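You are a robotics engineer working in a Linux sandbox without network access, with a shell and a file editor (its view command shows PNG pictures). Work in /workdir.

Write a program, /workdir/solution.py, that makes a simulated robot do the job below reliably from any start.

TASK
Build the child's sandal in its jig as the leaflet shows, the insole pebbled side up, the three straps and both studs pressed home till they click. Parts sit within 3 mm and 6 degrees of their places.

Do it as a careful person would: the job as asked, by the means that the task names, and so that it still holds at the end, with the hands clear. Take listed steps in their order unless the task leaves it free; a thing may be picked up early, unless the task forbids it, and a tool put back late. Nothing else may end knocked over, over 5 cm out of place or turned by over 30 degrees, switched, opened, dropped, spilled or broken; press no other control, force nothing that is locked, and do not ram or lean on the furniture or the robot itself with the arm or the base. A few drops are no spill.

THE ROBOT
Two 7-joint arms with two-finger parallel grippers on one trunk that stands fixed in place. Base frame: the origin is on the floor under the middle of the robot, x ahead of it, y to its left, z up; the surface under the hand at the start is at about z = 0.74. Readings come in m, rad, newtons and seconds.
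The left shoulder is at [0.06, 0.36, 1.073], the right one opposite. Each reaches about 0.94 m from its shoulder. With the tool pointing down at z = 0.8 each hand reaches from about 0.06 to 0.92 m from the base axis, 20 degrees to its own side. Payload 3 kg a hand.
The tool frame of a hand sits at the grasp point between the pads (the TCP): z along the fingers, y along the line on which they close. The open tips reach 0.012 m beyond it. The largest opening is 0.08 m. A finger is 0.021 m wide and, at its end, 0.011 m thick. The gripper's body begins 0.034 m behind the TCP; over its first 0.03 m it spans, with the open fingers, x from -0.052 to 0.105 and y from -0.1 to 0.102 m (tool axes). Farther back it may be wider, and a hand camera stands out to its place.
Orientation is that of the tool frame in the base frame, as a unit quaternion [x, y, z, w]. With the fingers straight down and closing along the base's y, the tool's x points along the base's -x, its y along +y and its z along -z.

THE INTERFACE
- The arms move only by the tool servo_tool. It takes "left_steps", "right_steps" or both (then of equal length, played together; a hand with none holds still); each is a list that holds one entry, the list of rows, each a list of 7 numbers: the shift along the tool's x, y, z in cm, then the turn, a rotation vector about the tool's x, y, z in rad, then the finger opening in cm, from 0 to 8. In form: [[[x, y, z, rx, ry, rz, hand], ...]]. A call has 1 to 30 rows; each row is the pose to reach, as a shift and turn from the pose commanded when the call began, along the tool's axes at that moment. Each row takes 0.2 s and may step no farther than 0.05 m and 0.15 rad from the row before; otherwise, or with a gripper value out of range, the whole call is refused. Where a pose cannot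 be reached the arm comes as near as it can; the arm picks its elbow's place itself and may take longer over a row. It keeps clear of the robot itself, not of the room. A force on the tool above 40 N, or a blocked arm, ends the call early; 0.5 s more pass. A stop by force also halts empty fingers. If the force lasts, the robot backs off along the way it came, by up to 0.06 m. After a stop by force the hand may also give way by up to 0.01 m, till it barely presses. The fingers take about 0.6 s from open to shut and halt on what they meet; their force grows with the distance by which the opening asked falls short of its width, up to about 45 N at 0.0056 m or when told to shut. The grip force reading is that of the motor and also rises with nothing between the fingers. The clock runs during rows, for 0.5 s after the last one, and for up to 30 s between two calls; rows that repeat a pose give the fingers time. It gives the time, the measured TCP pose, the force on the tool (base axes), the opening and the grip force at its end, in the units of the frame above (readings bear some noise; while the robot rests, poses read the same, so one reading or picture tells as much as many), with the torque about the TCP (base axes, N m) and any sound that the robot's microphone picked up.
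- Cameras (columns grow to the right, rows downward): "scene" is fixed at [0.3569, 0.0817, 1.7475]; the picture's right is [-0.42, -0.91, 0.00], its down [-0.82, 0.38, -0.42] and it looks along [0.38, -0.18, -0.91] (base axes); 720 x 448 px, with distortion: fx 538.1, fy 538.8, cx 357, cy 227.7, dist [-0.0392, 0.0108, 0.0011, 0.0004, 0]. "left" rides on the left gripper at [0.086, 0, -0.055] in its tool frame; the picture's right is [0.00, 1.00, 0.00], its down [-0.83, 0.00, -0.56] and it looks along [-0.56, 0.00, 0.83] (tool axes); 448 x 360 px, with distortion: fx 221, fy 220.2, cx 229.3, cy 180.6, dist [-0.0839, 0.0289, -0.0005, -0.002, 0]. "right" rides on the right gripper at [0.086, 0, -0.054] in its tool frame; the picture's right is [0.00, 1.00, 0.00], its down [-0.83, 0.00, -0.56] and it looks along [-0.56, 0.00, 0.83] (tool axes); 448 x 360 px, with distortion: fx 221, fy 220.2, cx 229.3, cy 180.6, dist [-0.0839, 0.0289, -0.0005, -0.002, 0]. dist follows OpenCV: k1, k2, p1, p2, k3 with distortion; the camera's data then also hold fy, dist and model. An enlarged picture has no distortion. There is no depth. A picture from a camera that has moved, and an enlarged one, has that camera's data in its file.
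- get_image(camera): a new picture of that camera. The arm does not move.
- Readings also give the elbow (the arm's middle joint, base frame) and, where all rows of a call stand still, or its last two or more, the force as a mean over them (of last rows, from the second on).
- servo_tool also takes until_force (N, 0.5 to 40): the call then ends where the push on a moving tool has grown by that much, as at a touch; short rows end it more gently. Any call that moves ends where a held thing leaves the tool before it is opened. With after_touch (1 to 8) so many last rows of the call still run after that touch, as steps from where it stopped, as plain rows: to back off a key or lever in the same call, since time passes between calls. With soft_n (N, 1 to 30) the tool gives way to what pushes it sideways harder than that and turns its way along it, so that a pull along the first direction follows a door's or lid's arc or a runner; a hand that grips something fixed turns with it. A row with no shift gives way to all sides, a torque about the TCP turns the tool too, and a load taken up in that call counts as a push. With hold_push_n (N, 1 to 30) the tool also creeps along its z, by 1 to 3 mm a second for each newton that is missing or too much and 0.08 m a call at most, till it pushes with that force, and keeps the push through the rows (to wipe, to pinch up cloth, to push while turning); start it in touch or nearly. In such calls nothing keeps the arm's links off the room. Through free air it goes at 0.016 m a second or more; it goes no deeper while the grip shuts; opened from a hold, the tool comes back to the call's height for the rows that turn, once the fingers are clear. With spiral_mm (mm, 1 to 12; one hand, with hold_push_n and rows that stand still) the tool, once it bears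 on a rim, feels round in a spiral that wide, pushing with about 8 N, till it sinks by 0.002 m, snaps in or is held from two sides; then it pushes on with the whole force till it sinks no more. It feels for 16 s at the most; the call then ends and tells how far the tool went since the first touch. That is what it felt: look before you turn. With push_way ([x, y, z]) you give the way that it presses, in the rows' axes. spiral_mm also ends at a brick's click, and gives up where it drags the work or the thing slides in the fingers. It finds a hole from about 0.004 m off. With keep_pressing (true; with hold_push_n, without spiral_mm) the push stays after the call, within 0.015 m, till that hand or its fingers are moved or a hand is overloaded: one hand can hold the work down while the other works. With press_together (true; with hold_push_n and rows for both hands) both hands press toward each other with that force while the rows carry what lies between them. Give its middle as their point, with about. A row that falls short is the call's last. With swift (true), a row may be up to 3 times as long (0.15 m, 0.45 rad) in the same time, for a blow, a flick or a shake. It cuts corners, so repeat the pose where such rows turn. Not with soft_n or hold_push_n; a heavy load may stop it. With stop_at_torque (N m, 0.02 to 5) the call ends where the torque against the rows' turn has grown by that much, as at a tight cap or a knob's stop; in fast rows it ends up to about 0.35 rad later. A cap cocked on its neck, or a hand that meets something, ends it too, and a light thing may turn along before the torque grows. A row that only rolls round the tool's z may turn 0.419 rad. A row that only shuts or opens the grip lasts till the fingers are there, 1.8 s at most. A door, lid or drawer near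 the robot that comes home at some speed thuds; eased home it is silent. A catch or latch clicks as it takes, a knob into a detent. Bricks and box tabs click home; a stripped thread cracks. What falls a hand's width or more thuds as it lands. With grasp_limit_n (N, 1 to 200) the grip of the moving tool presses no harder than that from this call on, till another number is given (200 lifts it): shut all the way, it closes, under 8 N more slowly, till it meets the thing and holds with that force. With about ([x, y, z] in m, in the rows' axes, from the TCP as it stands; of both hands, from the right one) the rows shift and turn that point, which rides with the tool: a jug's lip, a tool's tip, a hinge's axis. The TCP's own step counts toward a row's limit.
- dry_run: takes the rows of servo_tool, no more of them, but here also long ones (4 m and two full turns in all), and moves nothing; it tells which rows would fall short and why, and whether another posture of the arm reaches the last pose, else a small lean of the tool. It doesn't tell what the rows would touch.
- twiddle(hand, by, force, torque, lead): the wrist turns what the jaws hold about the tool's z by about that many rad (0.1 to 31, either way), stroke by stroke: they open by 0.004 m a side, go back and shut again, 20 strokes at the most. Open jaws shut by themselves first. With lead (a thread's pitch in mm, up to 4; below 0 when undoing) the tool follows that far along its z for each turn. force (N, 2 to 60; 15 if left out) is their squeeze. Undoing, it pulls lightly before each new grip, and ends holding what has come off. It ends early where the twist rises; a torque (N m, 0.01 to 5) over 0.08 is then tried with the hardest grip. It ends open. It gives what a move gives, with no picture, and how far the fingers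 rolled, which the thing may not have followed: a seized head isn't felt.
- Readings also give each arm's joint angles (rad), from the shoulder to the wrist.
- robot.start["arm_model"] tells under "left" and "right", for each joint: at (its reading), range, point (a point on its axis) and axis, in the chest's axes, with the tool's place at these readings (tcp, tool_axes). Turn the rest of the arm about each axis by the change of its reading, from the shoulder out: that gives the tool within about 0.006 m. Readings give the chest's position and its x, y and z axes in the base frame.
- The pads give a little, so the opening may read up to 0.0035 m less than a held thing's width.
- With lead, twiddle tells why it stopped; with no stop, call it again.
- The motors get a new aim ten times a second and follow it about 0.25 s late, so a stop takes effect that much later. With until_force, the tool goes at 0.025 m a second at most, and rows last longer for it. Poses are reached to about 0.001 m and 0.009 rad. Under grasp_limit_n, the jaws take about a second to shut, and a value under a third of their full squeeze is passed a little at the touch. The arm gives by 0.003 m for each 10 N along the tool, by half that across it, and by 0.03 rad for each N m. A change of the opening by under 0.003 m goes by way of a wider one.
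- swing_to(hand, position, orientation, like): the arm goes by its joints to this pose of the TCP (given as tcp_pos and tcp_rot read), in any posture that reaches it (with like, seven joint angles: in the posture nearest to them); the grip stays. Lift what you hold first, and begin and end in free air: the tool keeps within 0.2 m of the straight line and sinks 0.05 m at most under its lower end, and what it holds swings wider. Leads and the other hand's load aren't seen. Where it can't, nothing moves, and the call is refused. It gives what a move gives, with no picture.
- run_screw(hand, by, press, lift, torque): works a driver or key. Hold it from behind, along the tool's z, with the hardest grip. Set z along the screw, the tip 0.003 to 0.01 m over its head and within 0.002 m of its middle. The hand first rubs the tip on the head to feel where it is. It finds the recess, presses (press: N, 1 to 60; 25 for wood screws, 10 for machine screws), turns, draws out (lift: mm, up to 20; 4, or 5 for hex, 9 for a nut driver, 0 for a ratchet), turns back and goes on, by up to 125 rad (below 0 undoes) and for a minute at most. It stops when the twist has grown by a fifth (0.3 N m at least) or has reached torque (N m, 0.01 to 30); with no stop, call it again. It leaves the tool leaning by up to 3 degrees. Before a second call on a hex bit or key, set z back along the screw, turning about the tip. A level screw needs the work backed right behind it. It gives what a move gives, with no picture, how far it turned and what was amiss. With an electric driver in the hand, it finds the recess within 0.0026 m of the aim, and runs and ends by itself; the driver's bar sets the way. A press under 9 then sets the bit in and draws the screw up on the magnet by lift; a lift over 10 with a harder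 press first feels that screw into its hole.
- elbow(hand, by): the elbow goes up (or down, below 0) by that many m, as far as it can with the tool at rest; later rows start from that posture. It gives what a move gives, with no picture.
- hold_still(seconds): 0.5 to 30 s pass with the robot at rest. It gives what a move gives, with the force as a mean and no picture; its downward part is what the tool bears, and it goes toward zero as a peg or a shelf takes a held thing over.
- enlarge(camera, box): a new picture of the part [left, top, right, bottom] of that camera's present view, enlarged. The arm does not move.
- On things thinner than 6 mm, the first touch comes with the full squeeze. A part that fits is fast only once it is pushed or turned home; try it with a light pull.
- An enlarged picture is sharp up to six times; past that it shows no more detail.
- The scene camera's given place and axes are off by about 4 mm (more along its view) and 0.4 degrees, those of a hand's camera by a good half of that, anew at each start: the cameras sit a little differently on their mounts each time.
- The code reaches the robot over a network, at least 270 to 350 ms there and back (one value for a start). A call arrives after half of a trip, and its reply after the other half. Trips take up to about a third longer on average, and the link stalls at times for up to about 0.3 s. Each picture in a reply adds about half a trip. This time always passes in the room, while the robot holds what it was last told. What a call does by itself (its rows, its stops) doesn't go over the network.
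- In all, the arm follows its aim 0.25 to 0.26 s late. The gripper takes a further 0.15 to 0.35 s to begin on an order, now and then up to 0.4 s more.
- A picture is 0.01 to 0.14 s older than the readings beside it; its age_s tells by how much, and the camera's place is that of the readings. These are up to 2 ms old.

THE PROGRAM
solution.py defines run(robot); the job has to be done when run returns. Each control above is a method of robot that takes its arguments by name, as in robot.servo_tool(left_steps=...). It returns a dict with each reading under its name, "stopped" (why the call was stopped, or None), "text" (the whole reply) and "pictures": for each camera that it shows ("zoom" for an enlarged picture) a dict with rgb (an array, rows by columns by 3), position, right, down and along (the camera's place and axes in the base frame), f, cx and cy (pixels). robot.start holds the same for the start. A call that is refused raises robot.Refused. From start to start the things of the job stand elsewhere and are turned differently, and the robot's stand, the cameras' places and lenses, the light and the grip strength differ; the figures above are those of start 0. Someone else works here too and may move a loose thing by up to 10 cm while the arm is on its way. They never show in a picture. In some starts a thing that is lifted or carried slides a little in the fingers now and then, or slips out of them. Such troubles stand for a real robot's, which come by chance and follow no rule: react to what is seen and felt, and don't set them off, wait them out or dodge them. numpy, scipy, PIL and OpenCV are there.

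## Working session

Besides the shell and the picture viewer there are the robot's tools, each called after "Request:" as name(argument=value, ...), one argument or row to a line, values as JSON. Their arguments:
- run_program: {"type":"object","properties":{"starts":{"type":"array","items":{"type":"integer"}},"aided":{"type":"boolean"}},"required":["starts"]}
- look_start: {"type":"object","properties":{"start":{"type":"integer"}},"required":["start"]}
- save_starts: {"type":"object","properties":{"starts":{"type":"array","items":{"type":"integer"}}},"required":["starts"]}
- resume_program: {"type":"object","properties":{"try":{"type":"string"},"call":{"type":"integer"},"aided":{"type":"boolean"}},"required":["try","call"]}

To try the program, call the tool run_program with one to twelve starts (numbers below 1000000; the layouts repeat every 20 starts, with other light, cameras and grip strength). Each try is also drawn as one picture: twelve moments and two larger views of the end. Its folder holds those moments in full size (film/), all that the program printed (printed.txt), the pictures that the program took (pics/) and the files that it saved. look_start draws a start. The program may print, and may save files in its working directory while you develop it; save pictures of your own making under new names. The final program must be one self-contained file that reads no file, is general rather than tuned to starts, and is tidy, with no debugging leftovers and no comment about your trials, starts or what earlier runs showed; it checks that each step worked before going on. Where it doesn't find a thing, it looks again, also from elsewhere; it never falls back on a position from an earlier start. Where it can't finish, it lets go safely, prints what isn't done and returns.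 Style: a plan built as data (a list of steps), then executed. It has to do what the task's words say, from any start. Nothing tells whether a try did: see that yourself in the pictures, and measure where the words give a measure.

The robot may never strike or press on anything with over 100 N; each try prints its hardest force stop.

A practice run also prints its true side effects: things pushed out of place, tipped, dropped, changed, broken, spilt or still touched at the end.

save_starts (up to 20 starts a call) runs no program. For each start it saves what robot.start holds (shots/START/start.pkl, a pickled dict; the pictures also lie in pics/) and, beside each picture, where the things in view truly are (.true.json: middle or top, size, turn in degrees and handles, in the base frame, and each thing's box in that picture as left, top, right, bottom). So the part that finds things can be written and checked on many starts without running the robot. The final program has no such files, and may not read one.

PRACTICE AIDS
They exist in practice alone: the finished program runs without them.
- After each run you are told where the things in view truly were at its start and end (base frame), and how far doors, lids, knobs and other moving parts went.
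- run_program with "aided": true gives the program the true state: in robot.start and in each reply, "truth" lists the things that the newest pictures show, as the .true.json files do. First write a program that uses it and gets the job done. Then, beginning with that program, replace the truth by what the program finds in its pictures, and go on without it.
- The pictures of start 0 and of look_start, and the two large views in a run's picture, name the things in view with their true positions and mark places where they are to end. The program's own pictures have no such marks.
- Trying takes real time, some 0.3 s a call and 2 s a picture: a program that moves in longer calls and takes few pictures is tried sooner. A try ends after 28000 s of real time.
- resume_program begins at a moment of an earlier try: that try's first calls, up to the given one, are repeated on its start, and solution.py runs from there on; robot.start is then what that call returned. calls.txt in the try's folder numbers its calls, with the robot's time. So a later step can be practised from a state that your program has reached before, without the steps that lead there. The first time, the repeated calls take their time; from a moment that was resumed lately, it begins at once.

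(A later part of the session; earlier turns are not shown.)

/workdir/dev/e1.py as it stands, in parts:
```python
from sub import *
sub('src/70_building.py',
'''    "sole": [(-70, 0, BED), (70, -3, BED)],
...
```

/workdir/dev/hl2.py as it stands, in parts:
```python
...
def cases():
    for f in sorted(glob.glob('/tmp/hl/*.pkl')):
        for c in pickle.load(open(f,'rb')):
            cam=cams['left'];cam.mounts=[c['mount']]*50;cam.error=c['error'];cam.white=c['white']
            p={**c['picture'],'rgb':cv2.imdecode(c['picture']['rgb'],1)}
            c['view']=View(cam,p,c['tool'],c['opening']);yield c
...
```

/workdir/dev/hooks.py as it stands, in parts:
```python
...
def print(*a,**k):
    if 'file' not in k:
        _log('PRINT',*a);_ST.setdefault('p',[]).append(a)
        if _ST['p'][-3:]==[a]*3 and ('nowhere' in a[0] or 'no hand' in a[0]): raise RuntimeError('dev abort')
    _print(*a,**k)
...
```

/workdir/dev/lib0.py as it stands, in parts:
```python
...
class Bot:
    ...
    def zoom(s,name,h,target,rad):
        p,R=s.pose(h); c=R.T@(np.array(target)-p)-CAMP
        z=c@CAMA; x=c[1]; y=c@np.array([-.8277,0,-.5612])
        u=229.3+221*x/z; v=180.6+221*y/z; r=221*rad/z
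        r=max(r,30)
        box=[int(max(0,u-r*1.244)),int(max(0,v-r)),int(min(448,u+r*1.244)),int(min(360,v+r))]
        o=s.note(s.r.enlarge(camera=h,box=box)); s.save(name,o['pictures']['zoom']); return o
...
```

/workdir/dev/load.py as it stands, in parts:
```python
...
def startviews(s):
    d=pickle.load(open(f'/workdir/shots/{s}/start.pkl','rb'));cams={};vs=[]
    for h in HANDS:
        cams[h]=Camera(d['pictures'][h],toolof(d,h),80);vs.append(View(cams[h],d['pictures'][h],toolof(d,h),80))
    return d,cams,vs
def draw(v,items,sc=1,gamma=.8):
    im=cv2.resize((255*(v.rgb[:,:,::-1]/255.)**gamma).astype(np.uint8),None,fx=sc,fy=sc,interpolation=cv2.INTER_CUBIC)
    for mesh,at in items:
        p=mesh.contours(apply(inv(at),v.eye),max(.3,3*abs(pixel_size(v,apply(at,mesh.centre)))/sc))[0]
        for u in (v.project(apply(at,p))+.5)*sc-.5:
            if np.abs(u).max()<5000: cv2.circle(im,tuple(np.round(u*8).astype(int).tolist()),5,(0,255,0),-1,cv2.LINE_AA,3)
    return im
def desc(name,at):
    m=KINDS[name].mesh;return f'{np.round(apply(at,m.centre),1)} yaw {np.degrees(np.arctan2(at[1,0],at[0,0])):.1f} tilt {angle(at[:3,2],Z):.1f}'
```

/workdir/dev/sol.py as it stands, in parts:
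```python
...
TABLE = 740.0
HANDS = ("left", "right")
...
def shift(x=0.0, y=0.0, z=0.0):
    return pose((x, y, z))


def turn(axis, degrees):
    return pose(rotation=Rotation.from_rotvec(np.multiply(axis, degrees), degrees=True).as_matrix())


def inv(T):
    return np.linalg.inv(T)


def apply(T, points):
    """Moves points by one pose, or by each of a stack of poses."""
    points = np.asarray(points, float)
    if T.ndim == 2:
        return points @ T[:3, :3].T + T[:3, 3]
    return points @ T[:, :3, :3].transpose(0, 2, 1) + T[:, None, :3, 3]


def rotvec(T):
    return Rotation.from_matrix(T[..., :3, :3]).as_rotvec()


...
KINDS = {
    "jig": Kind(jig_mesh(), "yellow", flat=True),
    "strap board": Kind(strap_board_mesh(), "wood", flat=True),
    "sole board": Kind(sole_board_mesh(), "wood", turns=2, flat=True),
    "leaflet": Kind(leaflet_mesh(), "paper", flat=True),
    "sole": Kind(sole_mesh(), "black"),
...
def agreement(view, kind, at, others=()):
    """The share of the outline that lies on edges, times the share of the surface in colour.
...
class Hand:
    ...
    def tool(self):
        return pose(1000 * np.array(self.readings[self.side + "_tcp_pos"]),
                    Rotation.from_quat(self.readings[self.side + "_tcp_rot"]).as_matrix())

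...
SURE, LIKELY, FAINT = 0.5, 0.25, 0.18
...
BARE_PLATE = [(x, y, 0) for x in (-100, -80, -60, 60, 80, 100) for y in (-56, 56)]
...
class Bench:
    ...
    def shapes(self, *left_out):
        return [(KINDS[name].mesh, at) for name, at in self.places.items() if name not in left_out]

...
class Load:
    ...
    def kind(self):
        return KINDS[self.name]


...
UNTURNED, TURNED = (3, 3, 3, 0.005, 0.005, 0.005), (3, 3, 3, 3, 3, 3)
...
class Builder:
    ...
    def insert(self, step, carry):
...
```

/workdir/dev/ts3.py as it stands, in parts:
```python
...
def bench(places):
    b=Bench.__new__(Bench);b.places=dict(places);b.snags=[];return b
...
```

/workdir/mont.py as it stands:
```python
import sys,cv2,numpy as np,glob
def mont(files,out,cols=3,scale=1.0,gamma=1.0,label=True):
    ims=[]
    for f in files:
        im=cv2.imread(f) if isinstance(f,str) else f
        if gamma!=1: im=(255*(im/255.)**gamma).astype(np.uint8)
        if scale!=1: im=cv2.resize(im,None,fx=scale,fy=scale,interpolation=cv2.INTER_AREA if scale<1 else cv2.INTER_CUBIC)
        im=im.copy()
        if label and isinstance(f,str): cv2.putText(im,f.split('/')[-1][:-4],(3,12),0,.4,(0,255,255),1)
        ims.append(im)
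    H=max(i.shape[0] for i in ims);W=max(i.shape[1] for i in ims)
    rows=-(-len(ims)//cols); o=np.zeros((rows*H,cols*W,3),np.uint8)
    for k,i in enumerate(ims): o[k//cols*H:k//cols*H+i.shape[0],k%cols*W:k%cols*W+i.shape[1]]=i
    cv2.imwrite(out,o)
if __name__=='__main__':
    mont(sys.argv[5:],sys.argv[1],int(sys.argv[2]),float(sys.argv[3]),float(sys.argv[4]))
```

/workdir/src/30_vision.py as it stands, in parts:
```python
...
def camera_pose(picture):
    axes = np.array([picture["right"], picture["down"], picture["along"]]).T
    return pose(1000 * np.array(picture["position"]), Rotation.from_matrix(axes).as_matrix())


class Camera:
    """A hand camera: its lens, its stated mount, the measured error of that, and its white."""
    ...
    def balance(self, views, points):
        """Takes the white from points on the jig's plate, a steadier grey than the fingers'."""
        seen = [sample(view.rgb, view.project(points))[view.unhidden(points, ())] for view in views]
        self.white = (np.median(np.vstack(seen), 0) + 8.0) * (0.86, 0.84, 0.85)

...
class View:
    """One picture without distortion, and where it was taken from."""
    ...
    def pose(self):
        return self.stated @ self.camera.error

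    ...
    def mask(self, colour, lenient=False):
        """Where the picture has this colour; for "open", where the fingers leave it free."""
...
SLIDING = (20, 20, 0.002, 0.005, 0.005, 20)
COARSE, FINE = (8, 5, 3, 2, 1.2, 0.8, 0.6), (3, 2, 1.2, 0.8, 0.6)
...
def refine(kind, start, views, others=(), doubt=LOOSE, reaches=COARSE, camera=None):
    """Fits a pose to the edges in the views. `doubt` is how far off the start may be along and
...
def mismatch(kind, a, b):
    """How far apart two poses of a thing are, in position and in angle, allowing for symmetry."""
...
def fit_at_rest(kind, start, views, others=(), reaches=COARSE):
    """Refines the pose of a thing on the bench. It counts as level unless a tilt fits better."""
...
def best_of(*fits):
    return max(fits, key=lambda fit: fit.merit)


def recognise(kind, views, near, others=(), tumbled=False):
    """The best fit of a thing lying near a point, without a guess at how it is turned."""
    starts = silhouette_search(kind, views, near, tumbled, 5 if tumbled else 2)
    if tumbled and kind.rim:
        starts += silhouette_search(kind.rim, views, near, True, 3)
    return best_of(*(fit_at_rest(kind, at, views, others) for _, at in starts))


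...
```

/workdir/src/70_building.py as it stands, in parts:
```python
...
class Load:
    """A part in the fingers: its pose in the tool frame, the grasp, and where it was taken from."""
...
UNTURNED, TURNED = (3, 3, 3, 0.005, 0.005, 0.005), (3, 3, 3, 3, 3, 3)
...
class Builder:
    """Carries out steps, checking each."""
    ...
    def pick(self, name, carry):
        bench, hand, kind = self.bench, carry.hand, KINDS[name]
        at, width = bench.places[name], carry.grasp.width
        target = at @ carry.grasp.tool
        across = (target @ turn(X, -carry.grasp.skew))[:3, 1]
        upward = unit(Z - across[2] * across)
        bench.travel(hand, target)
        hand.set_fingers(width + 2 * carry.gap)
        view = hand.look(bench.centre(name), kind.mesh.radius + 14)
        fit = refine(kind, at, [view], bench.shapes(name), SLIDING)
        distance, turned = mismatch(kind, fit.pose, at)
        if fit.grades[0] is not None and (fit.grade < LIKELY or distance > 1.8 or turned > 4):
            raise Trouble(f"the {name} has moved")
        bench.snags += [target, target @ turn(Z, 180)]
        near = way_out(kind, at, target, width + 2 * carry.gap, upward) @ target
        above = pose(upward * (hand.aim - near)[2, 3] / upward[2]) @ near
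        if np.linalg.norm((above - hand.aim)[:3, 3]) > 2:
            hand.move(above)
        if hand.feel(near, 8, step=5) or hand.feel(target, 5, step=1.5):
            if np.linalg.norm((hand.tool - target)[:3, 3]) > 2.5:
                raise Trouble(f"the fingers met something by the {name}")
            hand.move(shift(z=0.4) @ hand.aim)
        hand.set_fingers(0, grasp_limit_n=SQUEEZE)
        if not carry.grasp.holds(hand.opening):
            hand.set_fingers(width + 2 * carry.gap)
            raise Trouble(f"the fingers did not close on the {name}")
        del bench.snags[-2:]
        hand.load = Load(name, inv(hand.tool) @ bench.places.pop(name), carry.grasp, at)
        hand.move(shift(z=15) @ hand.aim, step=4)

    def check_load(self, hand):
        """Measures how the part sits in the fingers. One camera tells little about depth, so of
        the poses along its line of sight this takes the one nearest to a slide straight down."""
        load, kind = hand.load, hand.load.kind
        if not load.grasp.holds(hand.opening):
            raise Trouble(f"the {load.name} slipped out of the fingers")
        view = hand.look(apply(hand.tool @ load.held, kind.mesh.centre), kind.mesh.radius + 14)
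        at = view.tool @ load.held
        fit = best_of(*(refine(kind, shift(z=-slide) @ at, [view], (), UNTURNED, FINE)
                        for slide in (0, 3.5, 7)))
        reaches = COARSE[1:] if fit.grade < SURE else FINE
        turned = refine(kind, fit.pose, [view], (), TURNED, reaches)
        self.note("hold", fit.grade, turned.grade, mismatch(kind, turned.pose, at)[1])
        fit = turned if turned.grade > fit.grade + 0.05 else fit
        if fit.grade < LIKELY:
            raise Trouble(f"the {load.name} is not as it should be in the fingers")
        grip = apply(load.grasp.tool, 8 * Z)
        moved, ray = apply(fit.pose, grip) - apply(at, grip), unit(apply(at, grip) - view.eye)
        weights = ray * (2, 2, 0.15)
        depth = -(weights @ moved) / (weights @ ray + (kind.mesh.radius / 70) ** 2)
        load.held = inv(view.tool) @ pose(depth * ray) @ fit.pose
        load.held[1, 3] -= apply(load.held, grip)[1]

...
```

View /workdir/pics/hl.png

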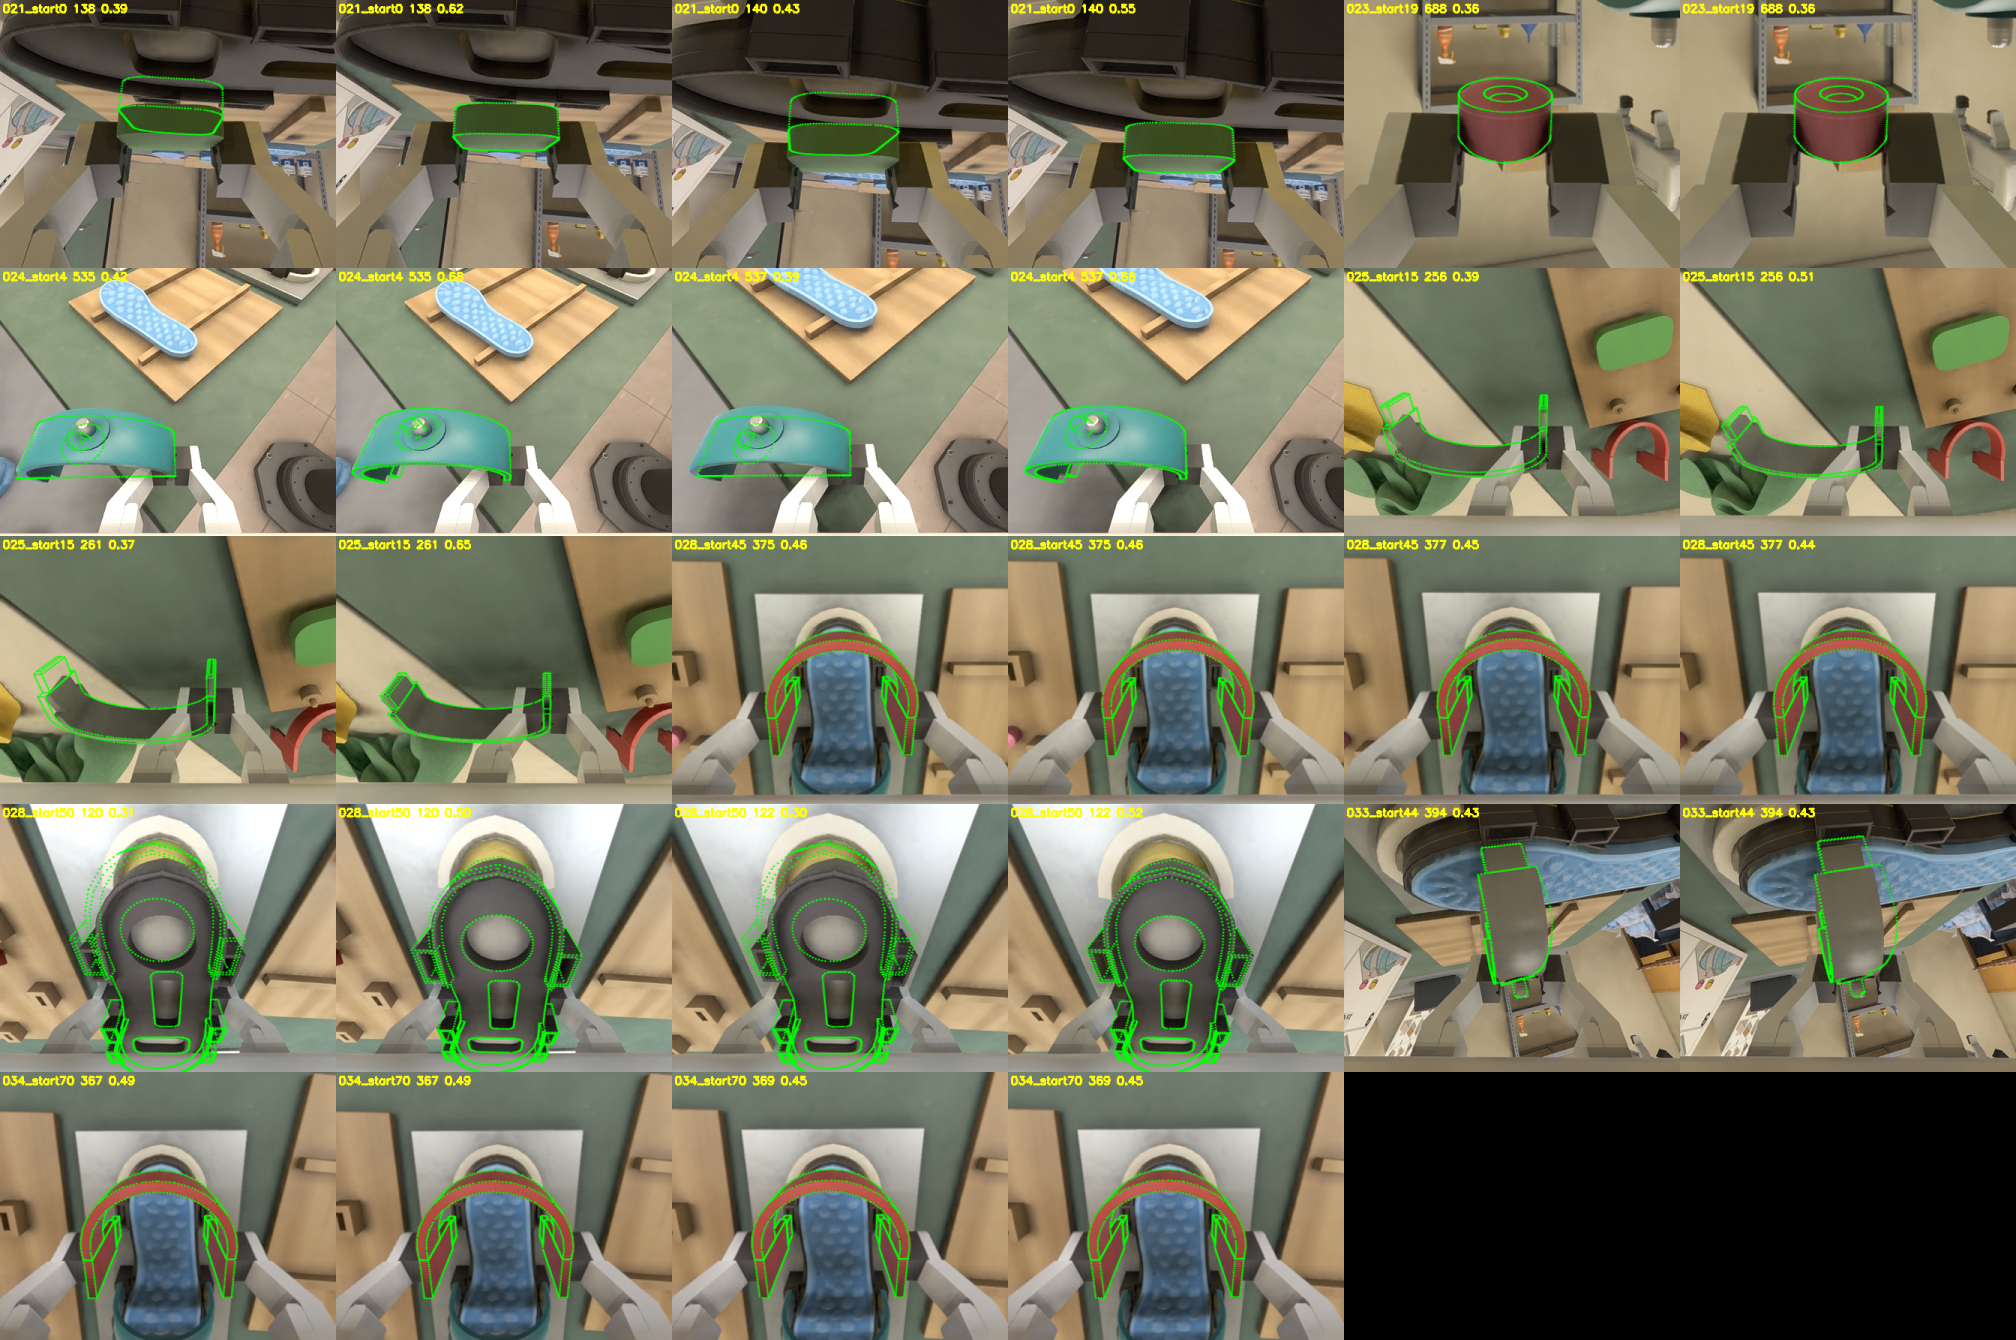

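```bash
cd /workdir; cat > dev/near.py <<'EOF'
import sys,glob,json,os,numpy as np
sys.path.insert(0,'/workdir')
from mont import mont
run=sys.argv[1];P=np.array(eval(sys.argv[2]));lo=int(sys.argv[3]);fs=[]
for j in sorted(glob.glob(f'/workdir/runs/{run}/pics/*zoom.json'),key=lambda s:int(os.path.basename(s).split('_')[0])):
    n=int(os.path.basename(j).split('_')[0])
    d=json.load(open(j));l=(P-np.array(d['position']))@np.array([d['right'],d['down'],d['along']]).T
    u=l[:2]/l[2]*d['f']+(d['cx'],d['cy'])
    if n>=lo and d['f']>500 and l[2]>0 and (abs(u-(224,180))<(260,220)).all(): fs.append(j[:-4]+'png')
print([os.path.basename(f) for f in fs]);mont(fs[:24],sys.argv[4],6,.7)
EOF
python3 dev/near.py 035_start77 "[.778,-.137,.754]" 300 pics/n77.png; python3 dev/near.py 035_start74 "[.552,-.355,.746]" 300 pics/n74.png
```

```text
['334_zoom.png', '336_zoom.png', '371_zoom.png', '375_zoom.png', '409_zoom.png', '411_zoom.png', '414_zoom.png', '422_zoom.png', '424_zoom.png', '431_zoom.png', '439_zoom.png', '441_zoom.png', '448_zoom.png', '455_zoom.png', '458_zoom.png', '465_zoom.png']
['361_zoom.png', '363_zoom.png', '500_zoom.png', '502_zoom.png', '505_zoom.png', '513_zoom.png', '515_zoom.png', '518_zoom.png', '520_zoom.png']
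```

View /workdir/pics/n77.png

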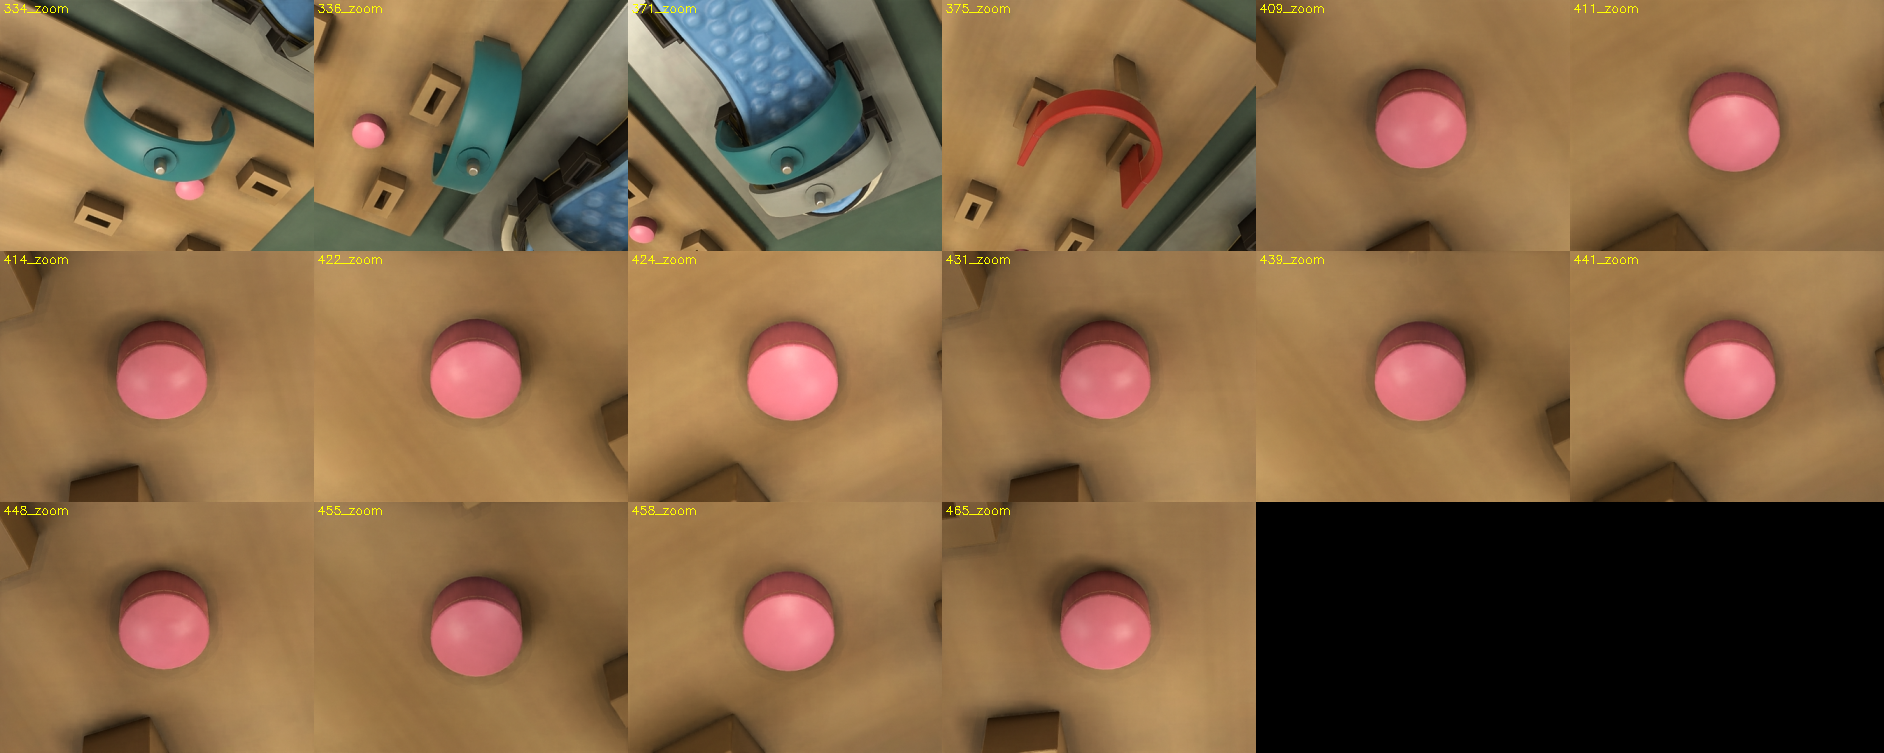

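View /workdir/pics/n74.png

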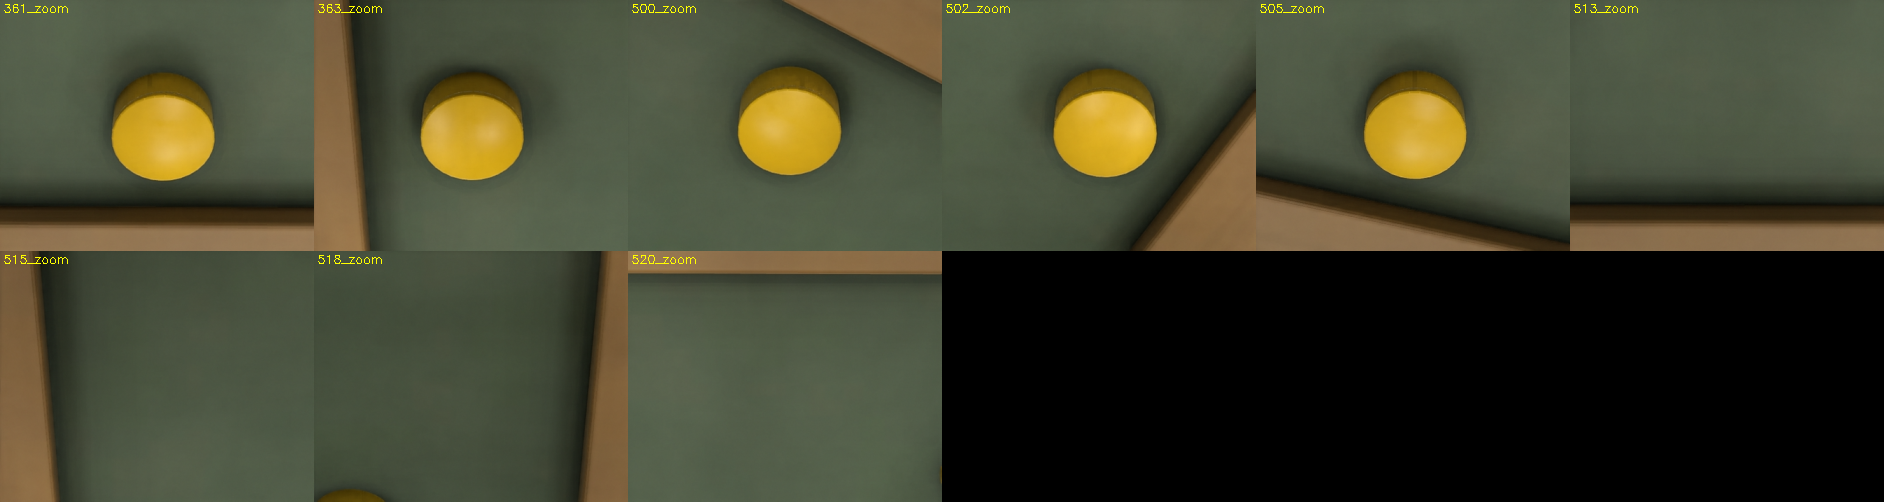

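```bash
cd /workdir/dev; export OMP_NUM_THREADS=1 OPENBLAS_NUM_THREADS=1; cat > fin.py <<'EOF'
"""views of a run of the final build (no record): cameras calibrated again from its pictures"""
from load import *
import json,os
np.set_printoptions(precision=2,suppress=True,linewidth=200)
class Run:
    def __init__(s,run,jigxy):
        s.R=f'/workdir/runs/{run}/pics/';d,c0,vs=startviews(int(run.split('start')[1])%20)
        s.mount={h:c0[h].stated_mount for h in HANDS};s.cams={}
        for h in HANDS:
            p=s.pic('000_'+h);s.cams[h]=Camera(p,camera_pose(p)@inv(s.mount[h]),80)
        s.N=sorted(int(os.path.basename(j).split('_')[0]) for j in glob.glob(s.R+'*zoom.json'))
        jig=KINDS['jig'];at=shift(*jigxy,TABLE-jig.mesh.points[:,2].min())
        for h,ns in zip(HANDS,(s.N[2:12],s.N[12:22])):
            cal=[s.view(n,h) for n in ns]
            b=best_of(*(fit_at_rest(jig,at@turn(Z,a),cal[2::3]) for a in (0,180)))
            f=refine(jig,b.pose,cal,(),SLIDING,COARSE+FINE[2:],s.cams[h]);s.J=f.pose
            s.cams[h].balance(cal,apply(f.pose,BARE_PLATE));print(h,desc('jig',f.pose),round(f.grade,2),s.cams[h].error[:3,3])
    def pic(s,n):
        p=json.load(open(s.R+n+'.json'));p['rgb']=cv2.imread(s.R+n+'.png')[:,:,::-1].copy();return p
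    def view(s,n,h,op=80):
        p=s.pic(f'{n:03d}_zoom');return View(s.cams[h],p,camera_pose(p)@inv(s.mount[h]),op)
EOF
cat > h77.py <<'EOF'
from fin import *
r=Run('035_start77',(715,15));kind=KINDS['pink stud'];ims=[]
at=shift(778,-137,754)@pose(-kind.mesh.centre)
for ns,p in (((409,411),414),((422,424),431),((439,441),448),((455,458),465)):
    vs=[r.view(n,'right') for n in ns]
    fit=fit_at_rest(kind,at,vs);print(ns,'rest',desc('pink stud',fit.pose),fit.grades)
    for tumbled in (False,True):
        if fit.grade<SURE+.15 or not (fit.level or tumbled):
            q=recognise(kind,vs,apply(at,kind.mesh.centre),(),tumbled);print('    rec',tumbled,desc('pink stud',q.pose),q.grades);fit=best_of(fit,q)
    v=r.view(p,'right',35);q=refine(kind,fit.pose,[v],(),SLIDING);print('   pick',desc('pink stud',q.pose),q.grades,mismatch(kind,q.pose,fit.pose))
    ims+=[draw(x,[(kind.mesh,fit.pose)],1) for x in vs]+[draw(v,[(kind.mesh,q.pose)],1),(v.mask('pink')[...,None]*[127,0,0]+v.mask('pink',True)[...,None]*[127,127,0]).astype(np.uint8)]
mont(ims,'/workdir/pics/h77.png',4,1.0)
EOF
python3 h77.py; sed -n '/^def fit_at_rest/,/^def likely_spots/p' ../src/30_vision.py; grep -n "def mismatch" -A16 ../src/*.py
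```

```text
left [715.1  15.2 751.9] yaw 0.1 tilt 0.0 0.66 [0.77 3.   3.21]
right [715.1  14.6 752. ] yaw 0.0 tilt 0.0 0.64 [-0.14  1.13 -4.17]
(409, 411) rest [ 777.  -137.2  755.5] yaw -12.5 tilt 0.0 [0.7259391401327819, 0.8257849660043397]
   pick [ 777.2 -137.   755.5] yaw 57.1 tilt 0.0 [0.7342071645870446] (np.float64(0.37609111085369695), np.float64(0.00021779764042481476))
(422, 424) rest [ 777.  -136.7  755.3] yaw -11.4 tilt 0.5 [0.8520676549715648, 0.7626790272048858]
   pick [ 771.9 -135.8  755.3] yaw -3.8 tilt 0.5 [0.3771072755058501] (np.float64(5.164538848858195), np.float64(0.06803838769250337))
(439, 441) rest [ 777.  -136.6  755.1] yaw -11.3 tilt 0.4 [0.8240650187331479, 0.7439570250351897]
   pick [ 776.9 -137.   755.1] yaw -10.6 tilt 0.4 [0.723498136606624] (np.float64(0.4855132321067115), np.float64(0.005546733992006383))
(455, 458) rest [ 777.  -136.6  755.3] yaw -0.4 tilt 0.5 [0.8178920371308754, 0.7474025000643534]
   pick [ 777.1 -137.2  755.3] yaw -8.2 tilt 0.5 [0.746140813360624] (np.float64(0.6112114358653068), np.float64(0.07205122644799593))
def fit_at_rest(kind, start, views, others=(), reaches=COARSE):
    """Refines the pose of a thing on the bench. It counts as level unless a tilt fits better."""
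    if kind.flat:
        return refine(kind, start, views, others, SLIDING, [3 * r for r in reaches[:3]] + [*FINE])
    fit = refine(kind, start, views, others, LOOSE, reaches)
    for at, steps in ((fit.pose, FINE), (start, reaches)):
        up = at[:3, 2] * (np.sign(at[2, 2]) if kind.flips else 1)
        if angle(up, Z) < 35 and not fit.level:
            upright = nudge(at, np.r_[0, 0, 0, rotvec(aligned(up, Z))], apply(at, kind.mesh.centre))
            fit = best_of(fit, refine(kind, upright, views, others, LEVEL, steps))
    return fit


def best_of(*fits):
    return max(fits, key=lambda fit: fit.merit)


def recognise(kind, views, near, others=(), tumbled=False):
    """The best fit of a thing lying near a point, without a guess at how it is turned."""
    starts = silhouette_search(kind, views, near, tumbled, 5 if tumbled else 2)
    if tumbled and kind.rim:
        starts += silhouette_search(kind.rim, views, near, True, 3)
    return best_of(*(fit_at_rest(kind, at, views, others) for _, at in starts))


def likely_spots(kind, views, covered, inset):
../src/30_vision.py:341:def mismatch(kind, a, b):
../src/30_vision.py-342-    """How far apart two poses of a thing are, in position and in angle, allowing for symmetry."""
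../src/30_vision.py-343-    twins = b @ kind.twins(step=360)
../src/30_vision.py-344-    if kind.turns:
../src/30_vision.py-345-        turned = np.degrees(np.linalg.norm(rotvec(inv(a) @ twins), axis=1)).min()
../src/30_vision.py-346-    else:
../src/30_vision.py-347-        turned = angle(a[:3, 2], twins[:, :3, 2]).min()
../src/30_vision.py-348-    return np.linalg.norm(apply(a, kind.mesh.centre) - apply(b, kind.mesh.centre)), turned
../src/30_vision.py-349-
../src/30_vision.py-350-
../src/30_vision.py-351-def fit_at_rest(kind, start, views, others=(), reaches=COARSE):
../src/30_vision.py-352-    """Refines the pose of a thing on the bench. It counts as level unless a tilt fits better."""
../src/30_vision.py-353-    if kind.flat:
../src/30_vision.py-354-        return refine(kind, start, views, others, SLIDING, [3 * r for r in reaches[:3]] + [*FINE])
../src/30_vision.py-355-    fit = refine(kind, start, views, others, LOOSE, reaches)
../src/30_vision.py-356-    for at, steps in ((fit.pose, FINE), (start, reaches)):
../src/30_vision.py-357-        up = at[:3, 2] * (np.sign(at[2, 2]) if kind.flips else 1)
```

View /workdir/pics/h77.png

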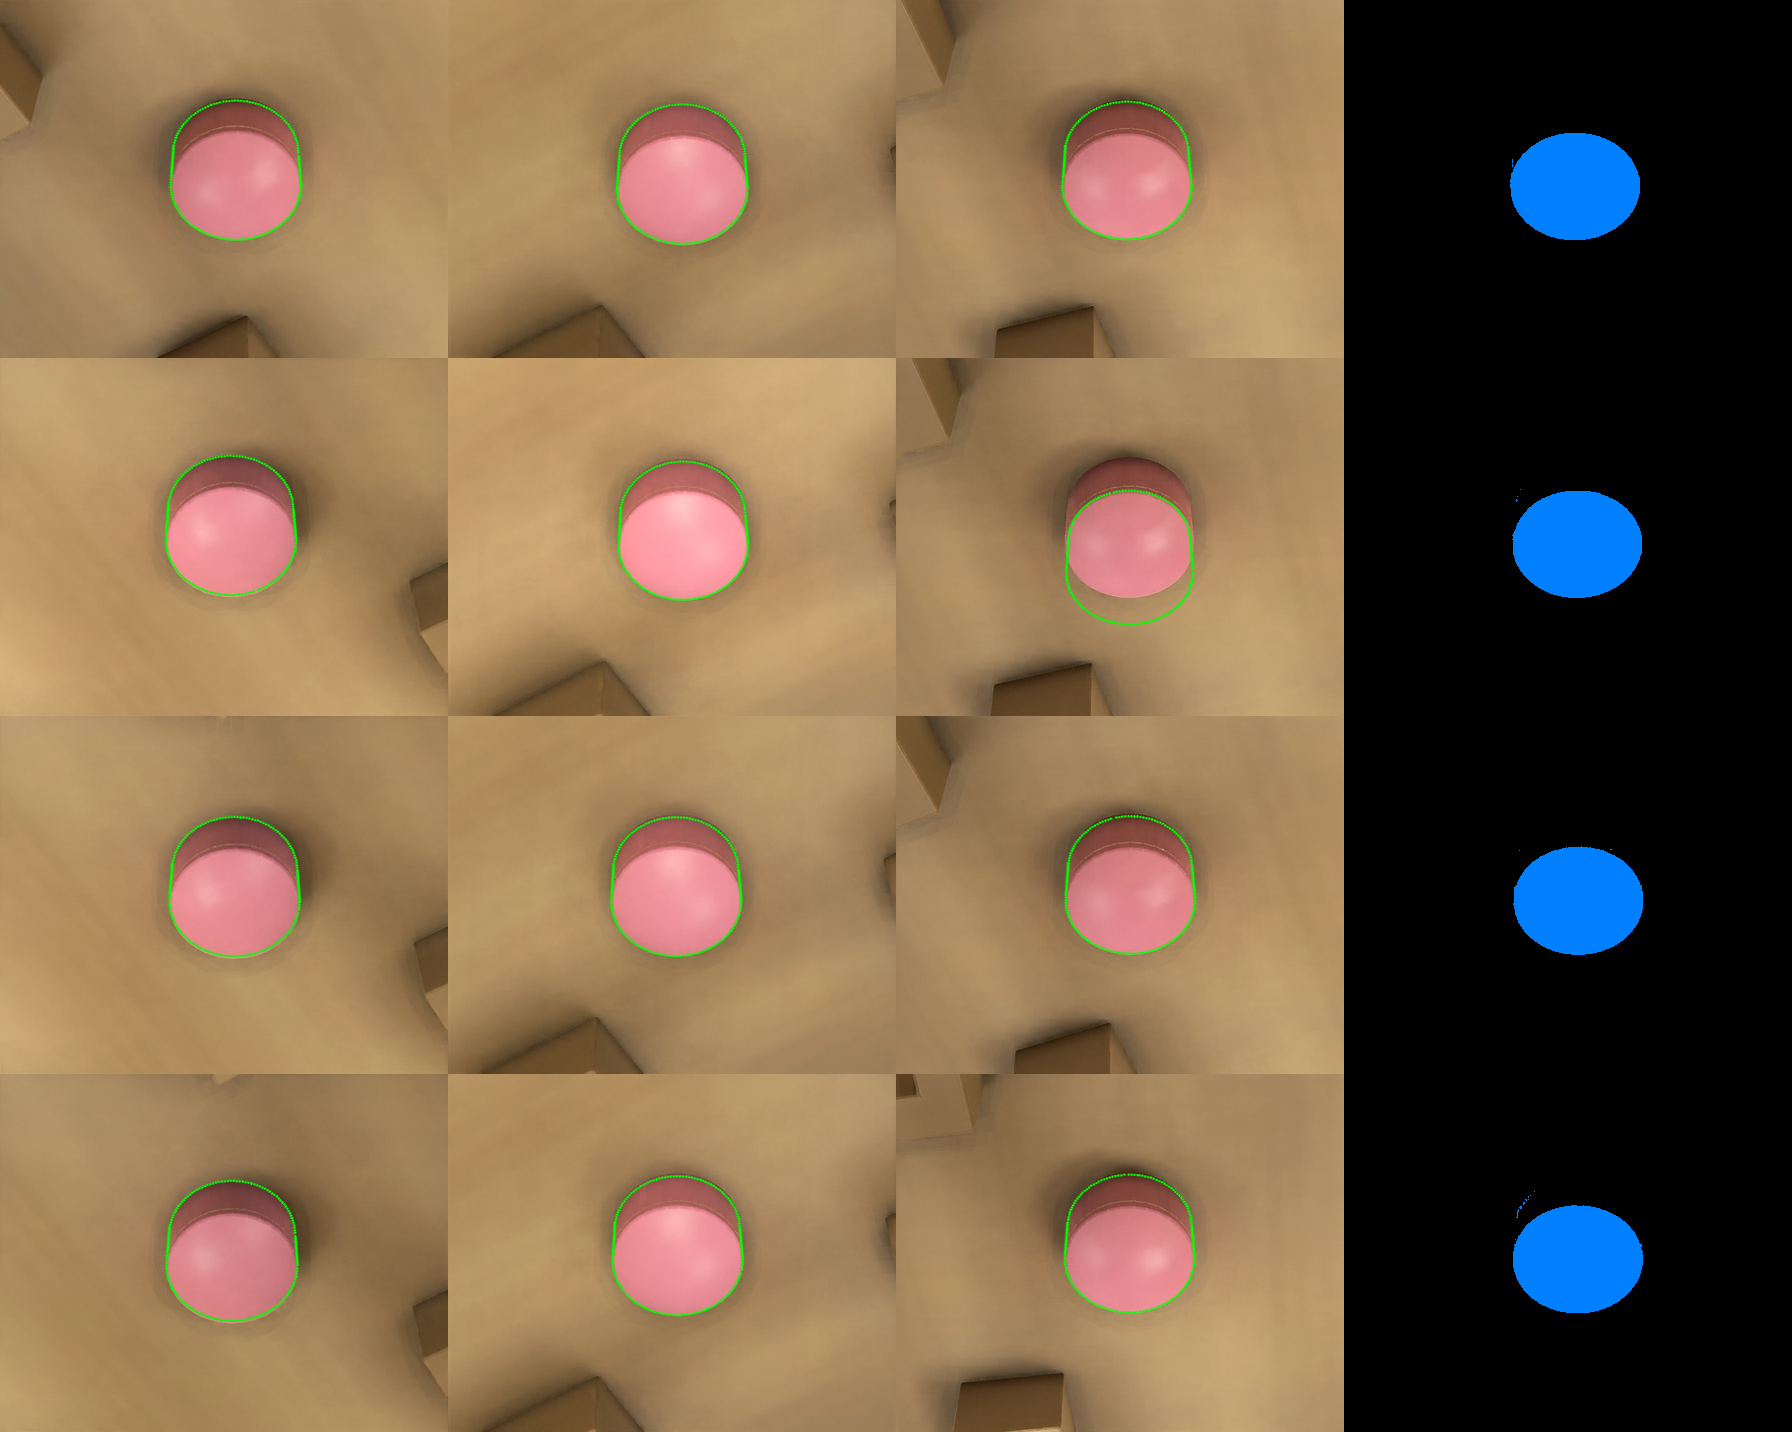

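```bash
cd /workdir; python3 - <<'EOF'
p='src/70_building.py'
s=open(p).read()
def sub(old,new):
    global s
    assert s.count(old)==1,old
    s=s.replace(old,new)
sub('''        fit = refine(kind, at, [view], bench.shapes(name), SLIDING)
''','''        fit = best_of(*(refine(kind, at, [view], bench.shapes(name), SLIDING, reaches)
                        for reaches in (FINE[1:], COARSE)))
''')
sub('''        reaches = COARSE[1:] if fit.grade < SURE else FINE
        turned = refine(kind, fit.pose, [view], (), TURNED, reaches)
''','''        turned = refine(kind, fit.pose, [view], (), TURNED, FINE)
        if fit.grade < SURE:
            slid = [view.tool @ shift(x, 0, z) @ load.held
                    for x in (-10, -5, 0, 5, 10) for z in (0, 5)]
            turned = best_of(*(refine(kind, start, [view], (), TURNED, COARSE[1:])
                               for start in (fit.pose, *slid)))
''')
open(p,'w').write(s)
EOF
sed -n '/def check_load/,/def view_load/p' src/70_building.py
cd dev; export OMP_NUM_THREADS=1 OPENBLAS_NUM_THREADS=1; cat > hl3.py <<'EOF'
from hl2 import *
B=Builder.__new__(Builder);prev=None
for c in cases():
    v=c['view'];same=prev and prev[0]==(c['run'],c['name']) and c['call']-prev[1]<7
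    held=prev[2] if same else c['held']
    g=types.SimpleNamespace(tool=c['grasp'],holds=lambda o:True)
    h=types.SimpleNamespace(load=Load(c['name'],held.copy(),g,None),opening=c['opening'],tool=v.tool,look=lambda *a:v)
    t=time.time()
    try: B.check_load(h)
    except Trouble as e: print('trouble',e)
    k=KINDS[c['name']];dd=mismatch(k,h.load.held,c['after']);prev=((c['run'],c['name']),c['call'],h.load.held)
    if dd[0]>.3 or dd[1]>.5: print(c['run'],c['call'],c['name'],np.array(dd),'grip shift',apply(h.load.held-held,apply(c['grasp'],8*Z)),'agree',agreement(v,k,v.tool@h.load.held),round(time.time()-t,1))
EOF
python3 hl3.py
```

```text
    def check_load(self, hand):
        """Measures how the part sits in the fingers. One camera tells little about depth, so of
        the poses along its line of sight this takes the one nearest to a slide straight down."""
        load, kind = hand.load, hand.load.kind
        if not load.grasp.holds(hand.opening):
            raise Trouble(f"the {load.name} slipped out of the fingers")
        view = hand.look(apply(hand.tool @ load.held, kind.mesh.centre), kind.mesh.radius + 14)
        at = view.tool @ load.held
        fit = best_of(*(refine(kind, shift(z=-slide) @ at, [view], (), UNTURNED, FINE)
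                        for slide in (0, 3.5, 7)))
        turned = refine(kind, fit.pose, [view], (), TURNED, FINE)
        if fit.grade < SURE:
            slid = [view.tool @ shift(x, 0, z) @ load.held
                    for x in (-10, -5, 0, 5, 10) for z in (0, 5)]
            turned = best_of(*(refine(kind, start, [view], (), TURNED, COARSE[1:])
                               for start in (fit.pose, *slid)))
        self.note("hold", fit.grade, turned.grade, mismatch(kind, turned.pose, at)[1])
        fit = turned if turned.grade > fit.grade + 0.05 else fit
        if fit.grade < LIKELY:
            raise Trouble(f"the {load.name} is not as it should be in the fingers")
        grip = apply(load.grasp.tool, 8 * Z)
        moved, ray = apply(fit.pose, grip) - apply(at, grip), unit(apply(at, grip) - view.eye)
        weights = ray * (2, 2, 0.15)
        depth = -(weights @ moved) / (weights @ ray + (kind.mesh.radius / 70) ** 2)
        load.held = inv(view.tool) @ pose(depth * ray) @ fit.pose
        load.held[1, 3] -= apply(load.held, grip)[1]

    def view_load(self, hand):
021_start0 138 cushion [6.6 4.8] grip shift [-0.3 -0.1 -0.3] agree 0.5429271081404422 0.5
021_start0 140 cushion [7.  6.2] grip shift [-0.   0.   0.1] agree 0.4902569808832849 0.2
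024_start4 535 instep strap [4.1 8.9] grip shift [ 1.6 -0.7 -0.5] agree 0.5626426071278288 0.6
024_start4 537 instep strap [ 3.8 10.8] grip shift [-2.1 -0.   0.5] agree 0.5842426229852595 0.2
025_start15 256 toe strap [ 4.3 11.1] grip shift [-0.9  0.2  0.9] agree 0.35533512365828496 0.6
025_start15 261 toe strap [ 5.9 13.3] grip shift [-1.9 -0.  -2.1] agree 0.30766319887319715 0.6
028_start50 120 sole [3.7 3. ] grip shift [-3.5  0.1 -2. ] agree 0.3187736605649757 1.2
028_start50 122 sole [8.5 3. ] grip shift [-1.6  0.   1.4] agree 0.43256595610554077 1.2
033_start44 143 shank [0.  1.5] grip shift [-0.1 -0.  -0.7] agree 0.7650387796765231 0.2
033_start44 392 toe strap [1.1 9.2] grip shift [-0.2  0.4 -0.9] agree 0.3241686154856604 0.6
033_start44 394 toe strap [ 1.1 10.9] grip shift [ 0.2  0.  -0.2] agree 0.2984573330549923 0.2
```

```bash
cd /workdir; grep -n "^\[39[0-9] \|^\[40[0-9] " runs/033_start44/dev.txt | cut -c1-170; cd dev; export OMP_NUM_THREADS=1 OPENBLAS_NUM_THREADS=1; cat > hl4.py <<'EOF'
from hl2 import *
ims=[]
for c in cases():
    if (c['run'],c['call']) not in (('033_start44',392),('033_start44',394)): continue
    view,kind=c['view'],KINDS[c['name']];at=view.tool@c['held'];gp=apply(c['grasp'],8*Z)
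    fit=best_of(*(refine(kind,shift(z=-s)@at,[view],(),UNTURNED,FINE) for s in (0,3.5,7)));print('unturned',fit.grade)
    T=[refine(kind,s,[view],(),TURNED,COARSE[1:]) for s in [fit.pose]+[view.tool@shift(x,0,z)@c['held'] for x in (-10,-5,0,5,10) for z in (0,5)]]
    for t in T: print('   ',round(t.grade,2),apply(inv(view.tool)@t.pose,gp)-apply(c['held'],gp),np.degrees(rotvec(inv(view.tool)@t.pose@inv(c['held']))))
    ims+=[draw(view,[(kind.mesh,q)],1.4) for q in (at,T[0].pose,best_of(*T).pose)]
mont(ims,'/workdir/pics/hl.png',3,1)
EOF
python3 hl4.py
```

```text
167:[392 757s] hold 0.32 0.52 2.40
168:[392 757s] load shift [-0.7,-0.1,-1.6] rot [2.3,-0.6,-0.] open 20.40
169:[394 759s] hold 0.30 0.43 2.70
170:[394 759s] load shift [0.5,-0.7,0.2] rot [2.4,0.7,-1.] open 20.40
171:[395 762s] mouth 13.50 13.48 [0.,0.] [0.3,0.2] [0.5,-0.1,0.2] [-20.,0.,0.]
172:[396 763s] mouth 11.30 13.18 [0.,-0.] [0.6,0.2] [-0.5,1.1,2.9] [-50.,-10.,-30.]
173:[397 764s] mouth 9.10 12.68 [0.,0.1] [0.7,0.5] [1.1,-0.3,5.] [-230.,-60.,20.]
174:[398 766s] mouth 6.90 12.48 [0.1,0.1] [0.8,0.6] [-0.7,2.,7.] [-220.,-30.,-10.]
175:[399 767s] mouth 4.70 12.28 [0.,0.2] [1.5,0.6] [-1.7,0.3,14.4] [-240.,90.,-30.]
176:[400 769s] mouth 12.98 12.58 [-0.6,0.3] [-1.4,-0.6] [-0.1,0.4,0.] [20.,-20.,-10.]
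177:[401 770s] mouth 10.78 12.38 [-0.6,0.3] [-0.2,-0.6] [-2.2,-0.2,2.8] [0.,50.,-30.]
178:[402 772s] mouth 8.58 12.38 [-0.8,0.3] [-0.2,-0.5] [-0.9,-1.2,4.8] [40.,50.,-40.]
179:[403 773s] mouth 6.38 12.18 [-0.9,0.2] [-0.1,-0.3] [-2.2,-2.4,7.9] [80.,140.,-90.]
180:[404 774s] mouth 4.18 11.98 [-1.1,0.] [-0.1,-0.2] [-2.3,-1.1,13.5] [130.,200.,-190.]
181:[405 776s] mouth 12.68 12.38 [-1.5,-0.3] [-0.9,-0.6] [1.1,1.5,0.9] [60.,-10.,-10.]
182:[406 777s] mouth 10.48 12.18 [-1.4,-0.1] [-0.7,-0.7] [-1.5,-0.3,3.3] [90.,50.,40.]
183:[407 779s] mouth 8.28 11.98 [-1.5,-0.2] [-0.6,-0.8] [-1.,1.1,4.8] [210.,90.,0.]
184:[408 780s] mouth 6.08 12.08 [-1.6,-0.1] [-0.1,-0.8] [-2.9,-0.9,9.7] [150.,200.,-20.]
185:[409 782s] mouth 12.78 12.78 [-1.9,-0.3] [-1.4,0.2] [0.1,-0.2,0.6] [-10.,-10.,0.]
unturned 0.3142451681306633
    0.71 [ 0.6 -1.8 -2.2] [-2.7 -0.4 -1.6]
    0.38 [-10.7  -0.6  -0.4] [ 5.2 -0.6 -4.4]
    0.5 [-10.2   0.1   6.2] [-5.9  7.5 -0.2]
    0.32 [-1.4 -3.4 -1.2] [3.3 2.3 0.1]
    0.88 [ 0.7  1.3 -1.5] [-5.4  0.4 -4.9]
    0.5 [ 0.6 -3.3 -2. ] [ 2.6 -0.1  0.1]
    0.48 [ 0.2 -3.6 -0.6] [3.  0.4 0.3]
    0.33 [ 8.4 -1.9 -7.4] [ 1.3 -4.5  1.9]
    0.29 [ 8.2 -2.9  3.5] [5.7 1.1 1.7]
    0.3 [ 8.8 -4.2  1.5] [2.  1.2 3.5]
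    0.25 [12.2 -1.9  2. ] [8.9 4.1 0. ]
unturned 0.29244052851864055
    0.43 [ 1.2 -2.6  0. ] [ 2.6  0.6 -1.1]
    0.3 [-10.6  -1.3  -1.9] [ 6.  -8.1 -3.5]
    0.25 [-13.8  -2.4  10.2] [5.  0.5 1.7]
    0.28 [-10.2  -2.7   6.7] [ 5.1  6.1 -0.3]
    0.43 [ 1.1 -2.8  0.1] [ 2.2  0.6 -0.9]
    0.41 [ 1.2 -2.1  0.1] [ 3.5  0.5 -1.4]
    0.43 [ 1.1 -2.5  0.2] [ 2.5  0.5 -0.5]
    0.43 [ 5.8 -2.3 -1.3] [3.1 7.3 0.6]
    0.32 [ 7.7 -1.6  3.4] [ 5.2 -4.  -0.6]
    0.38 [ 9.9 -1.8 -6.6] [-0.5 -5.2  1.1]
    0.29 [12.6 -1.4  2.2] [ 7.6  3.4 -0.7]
```

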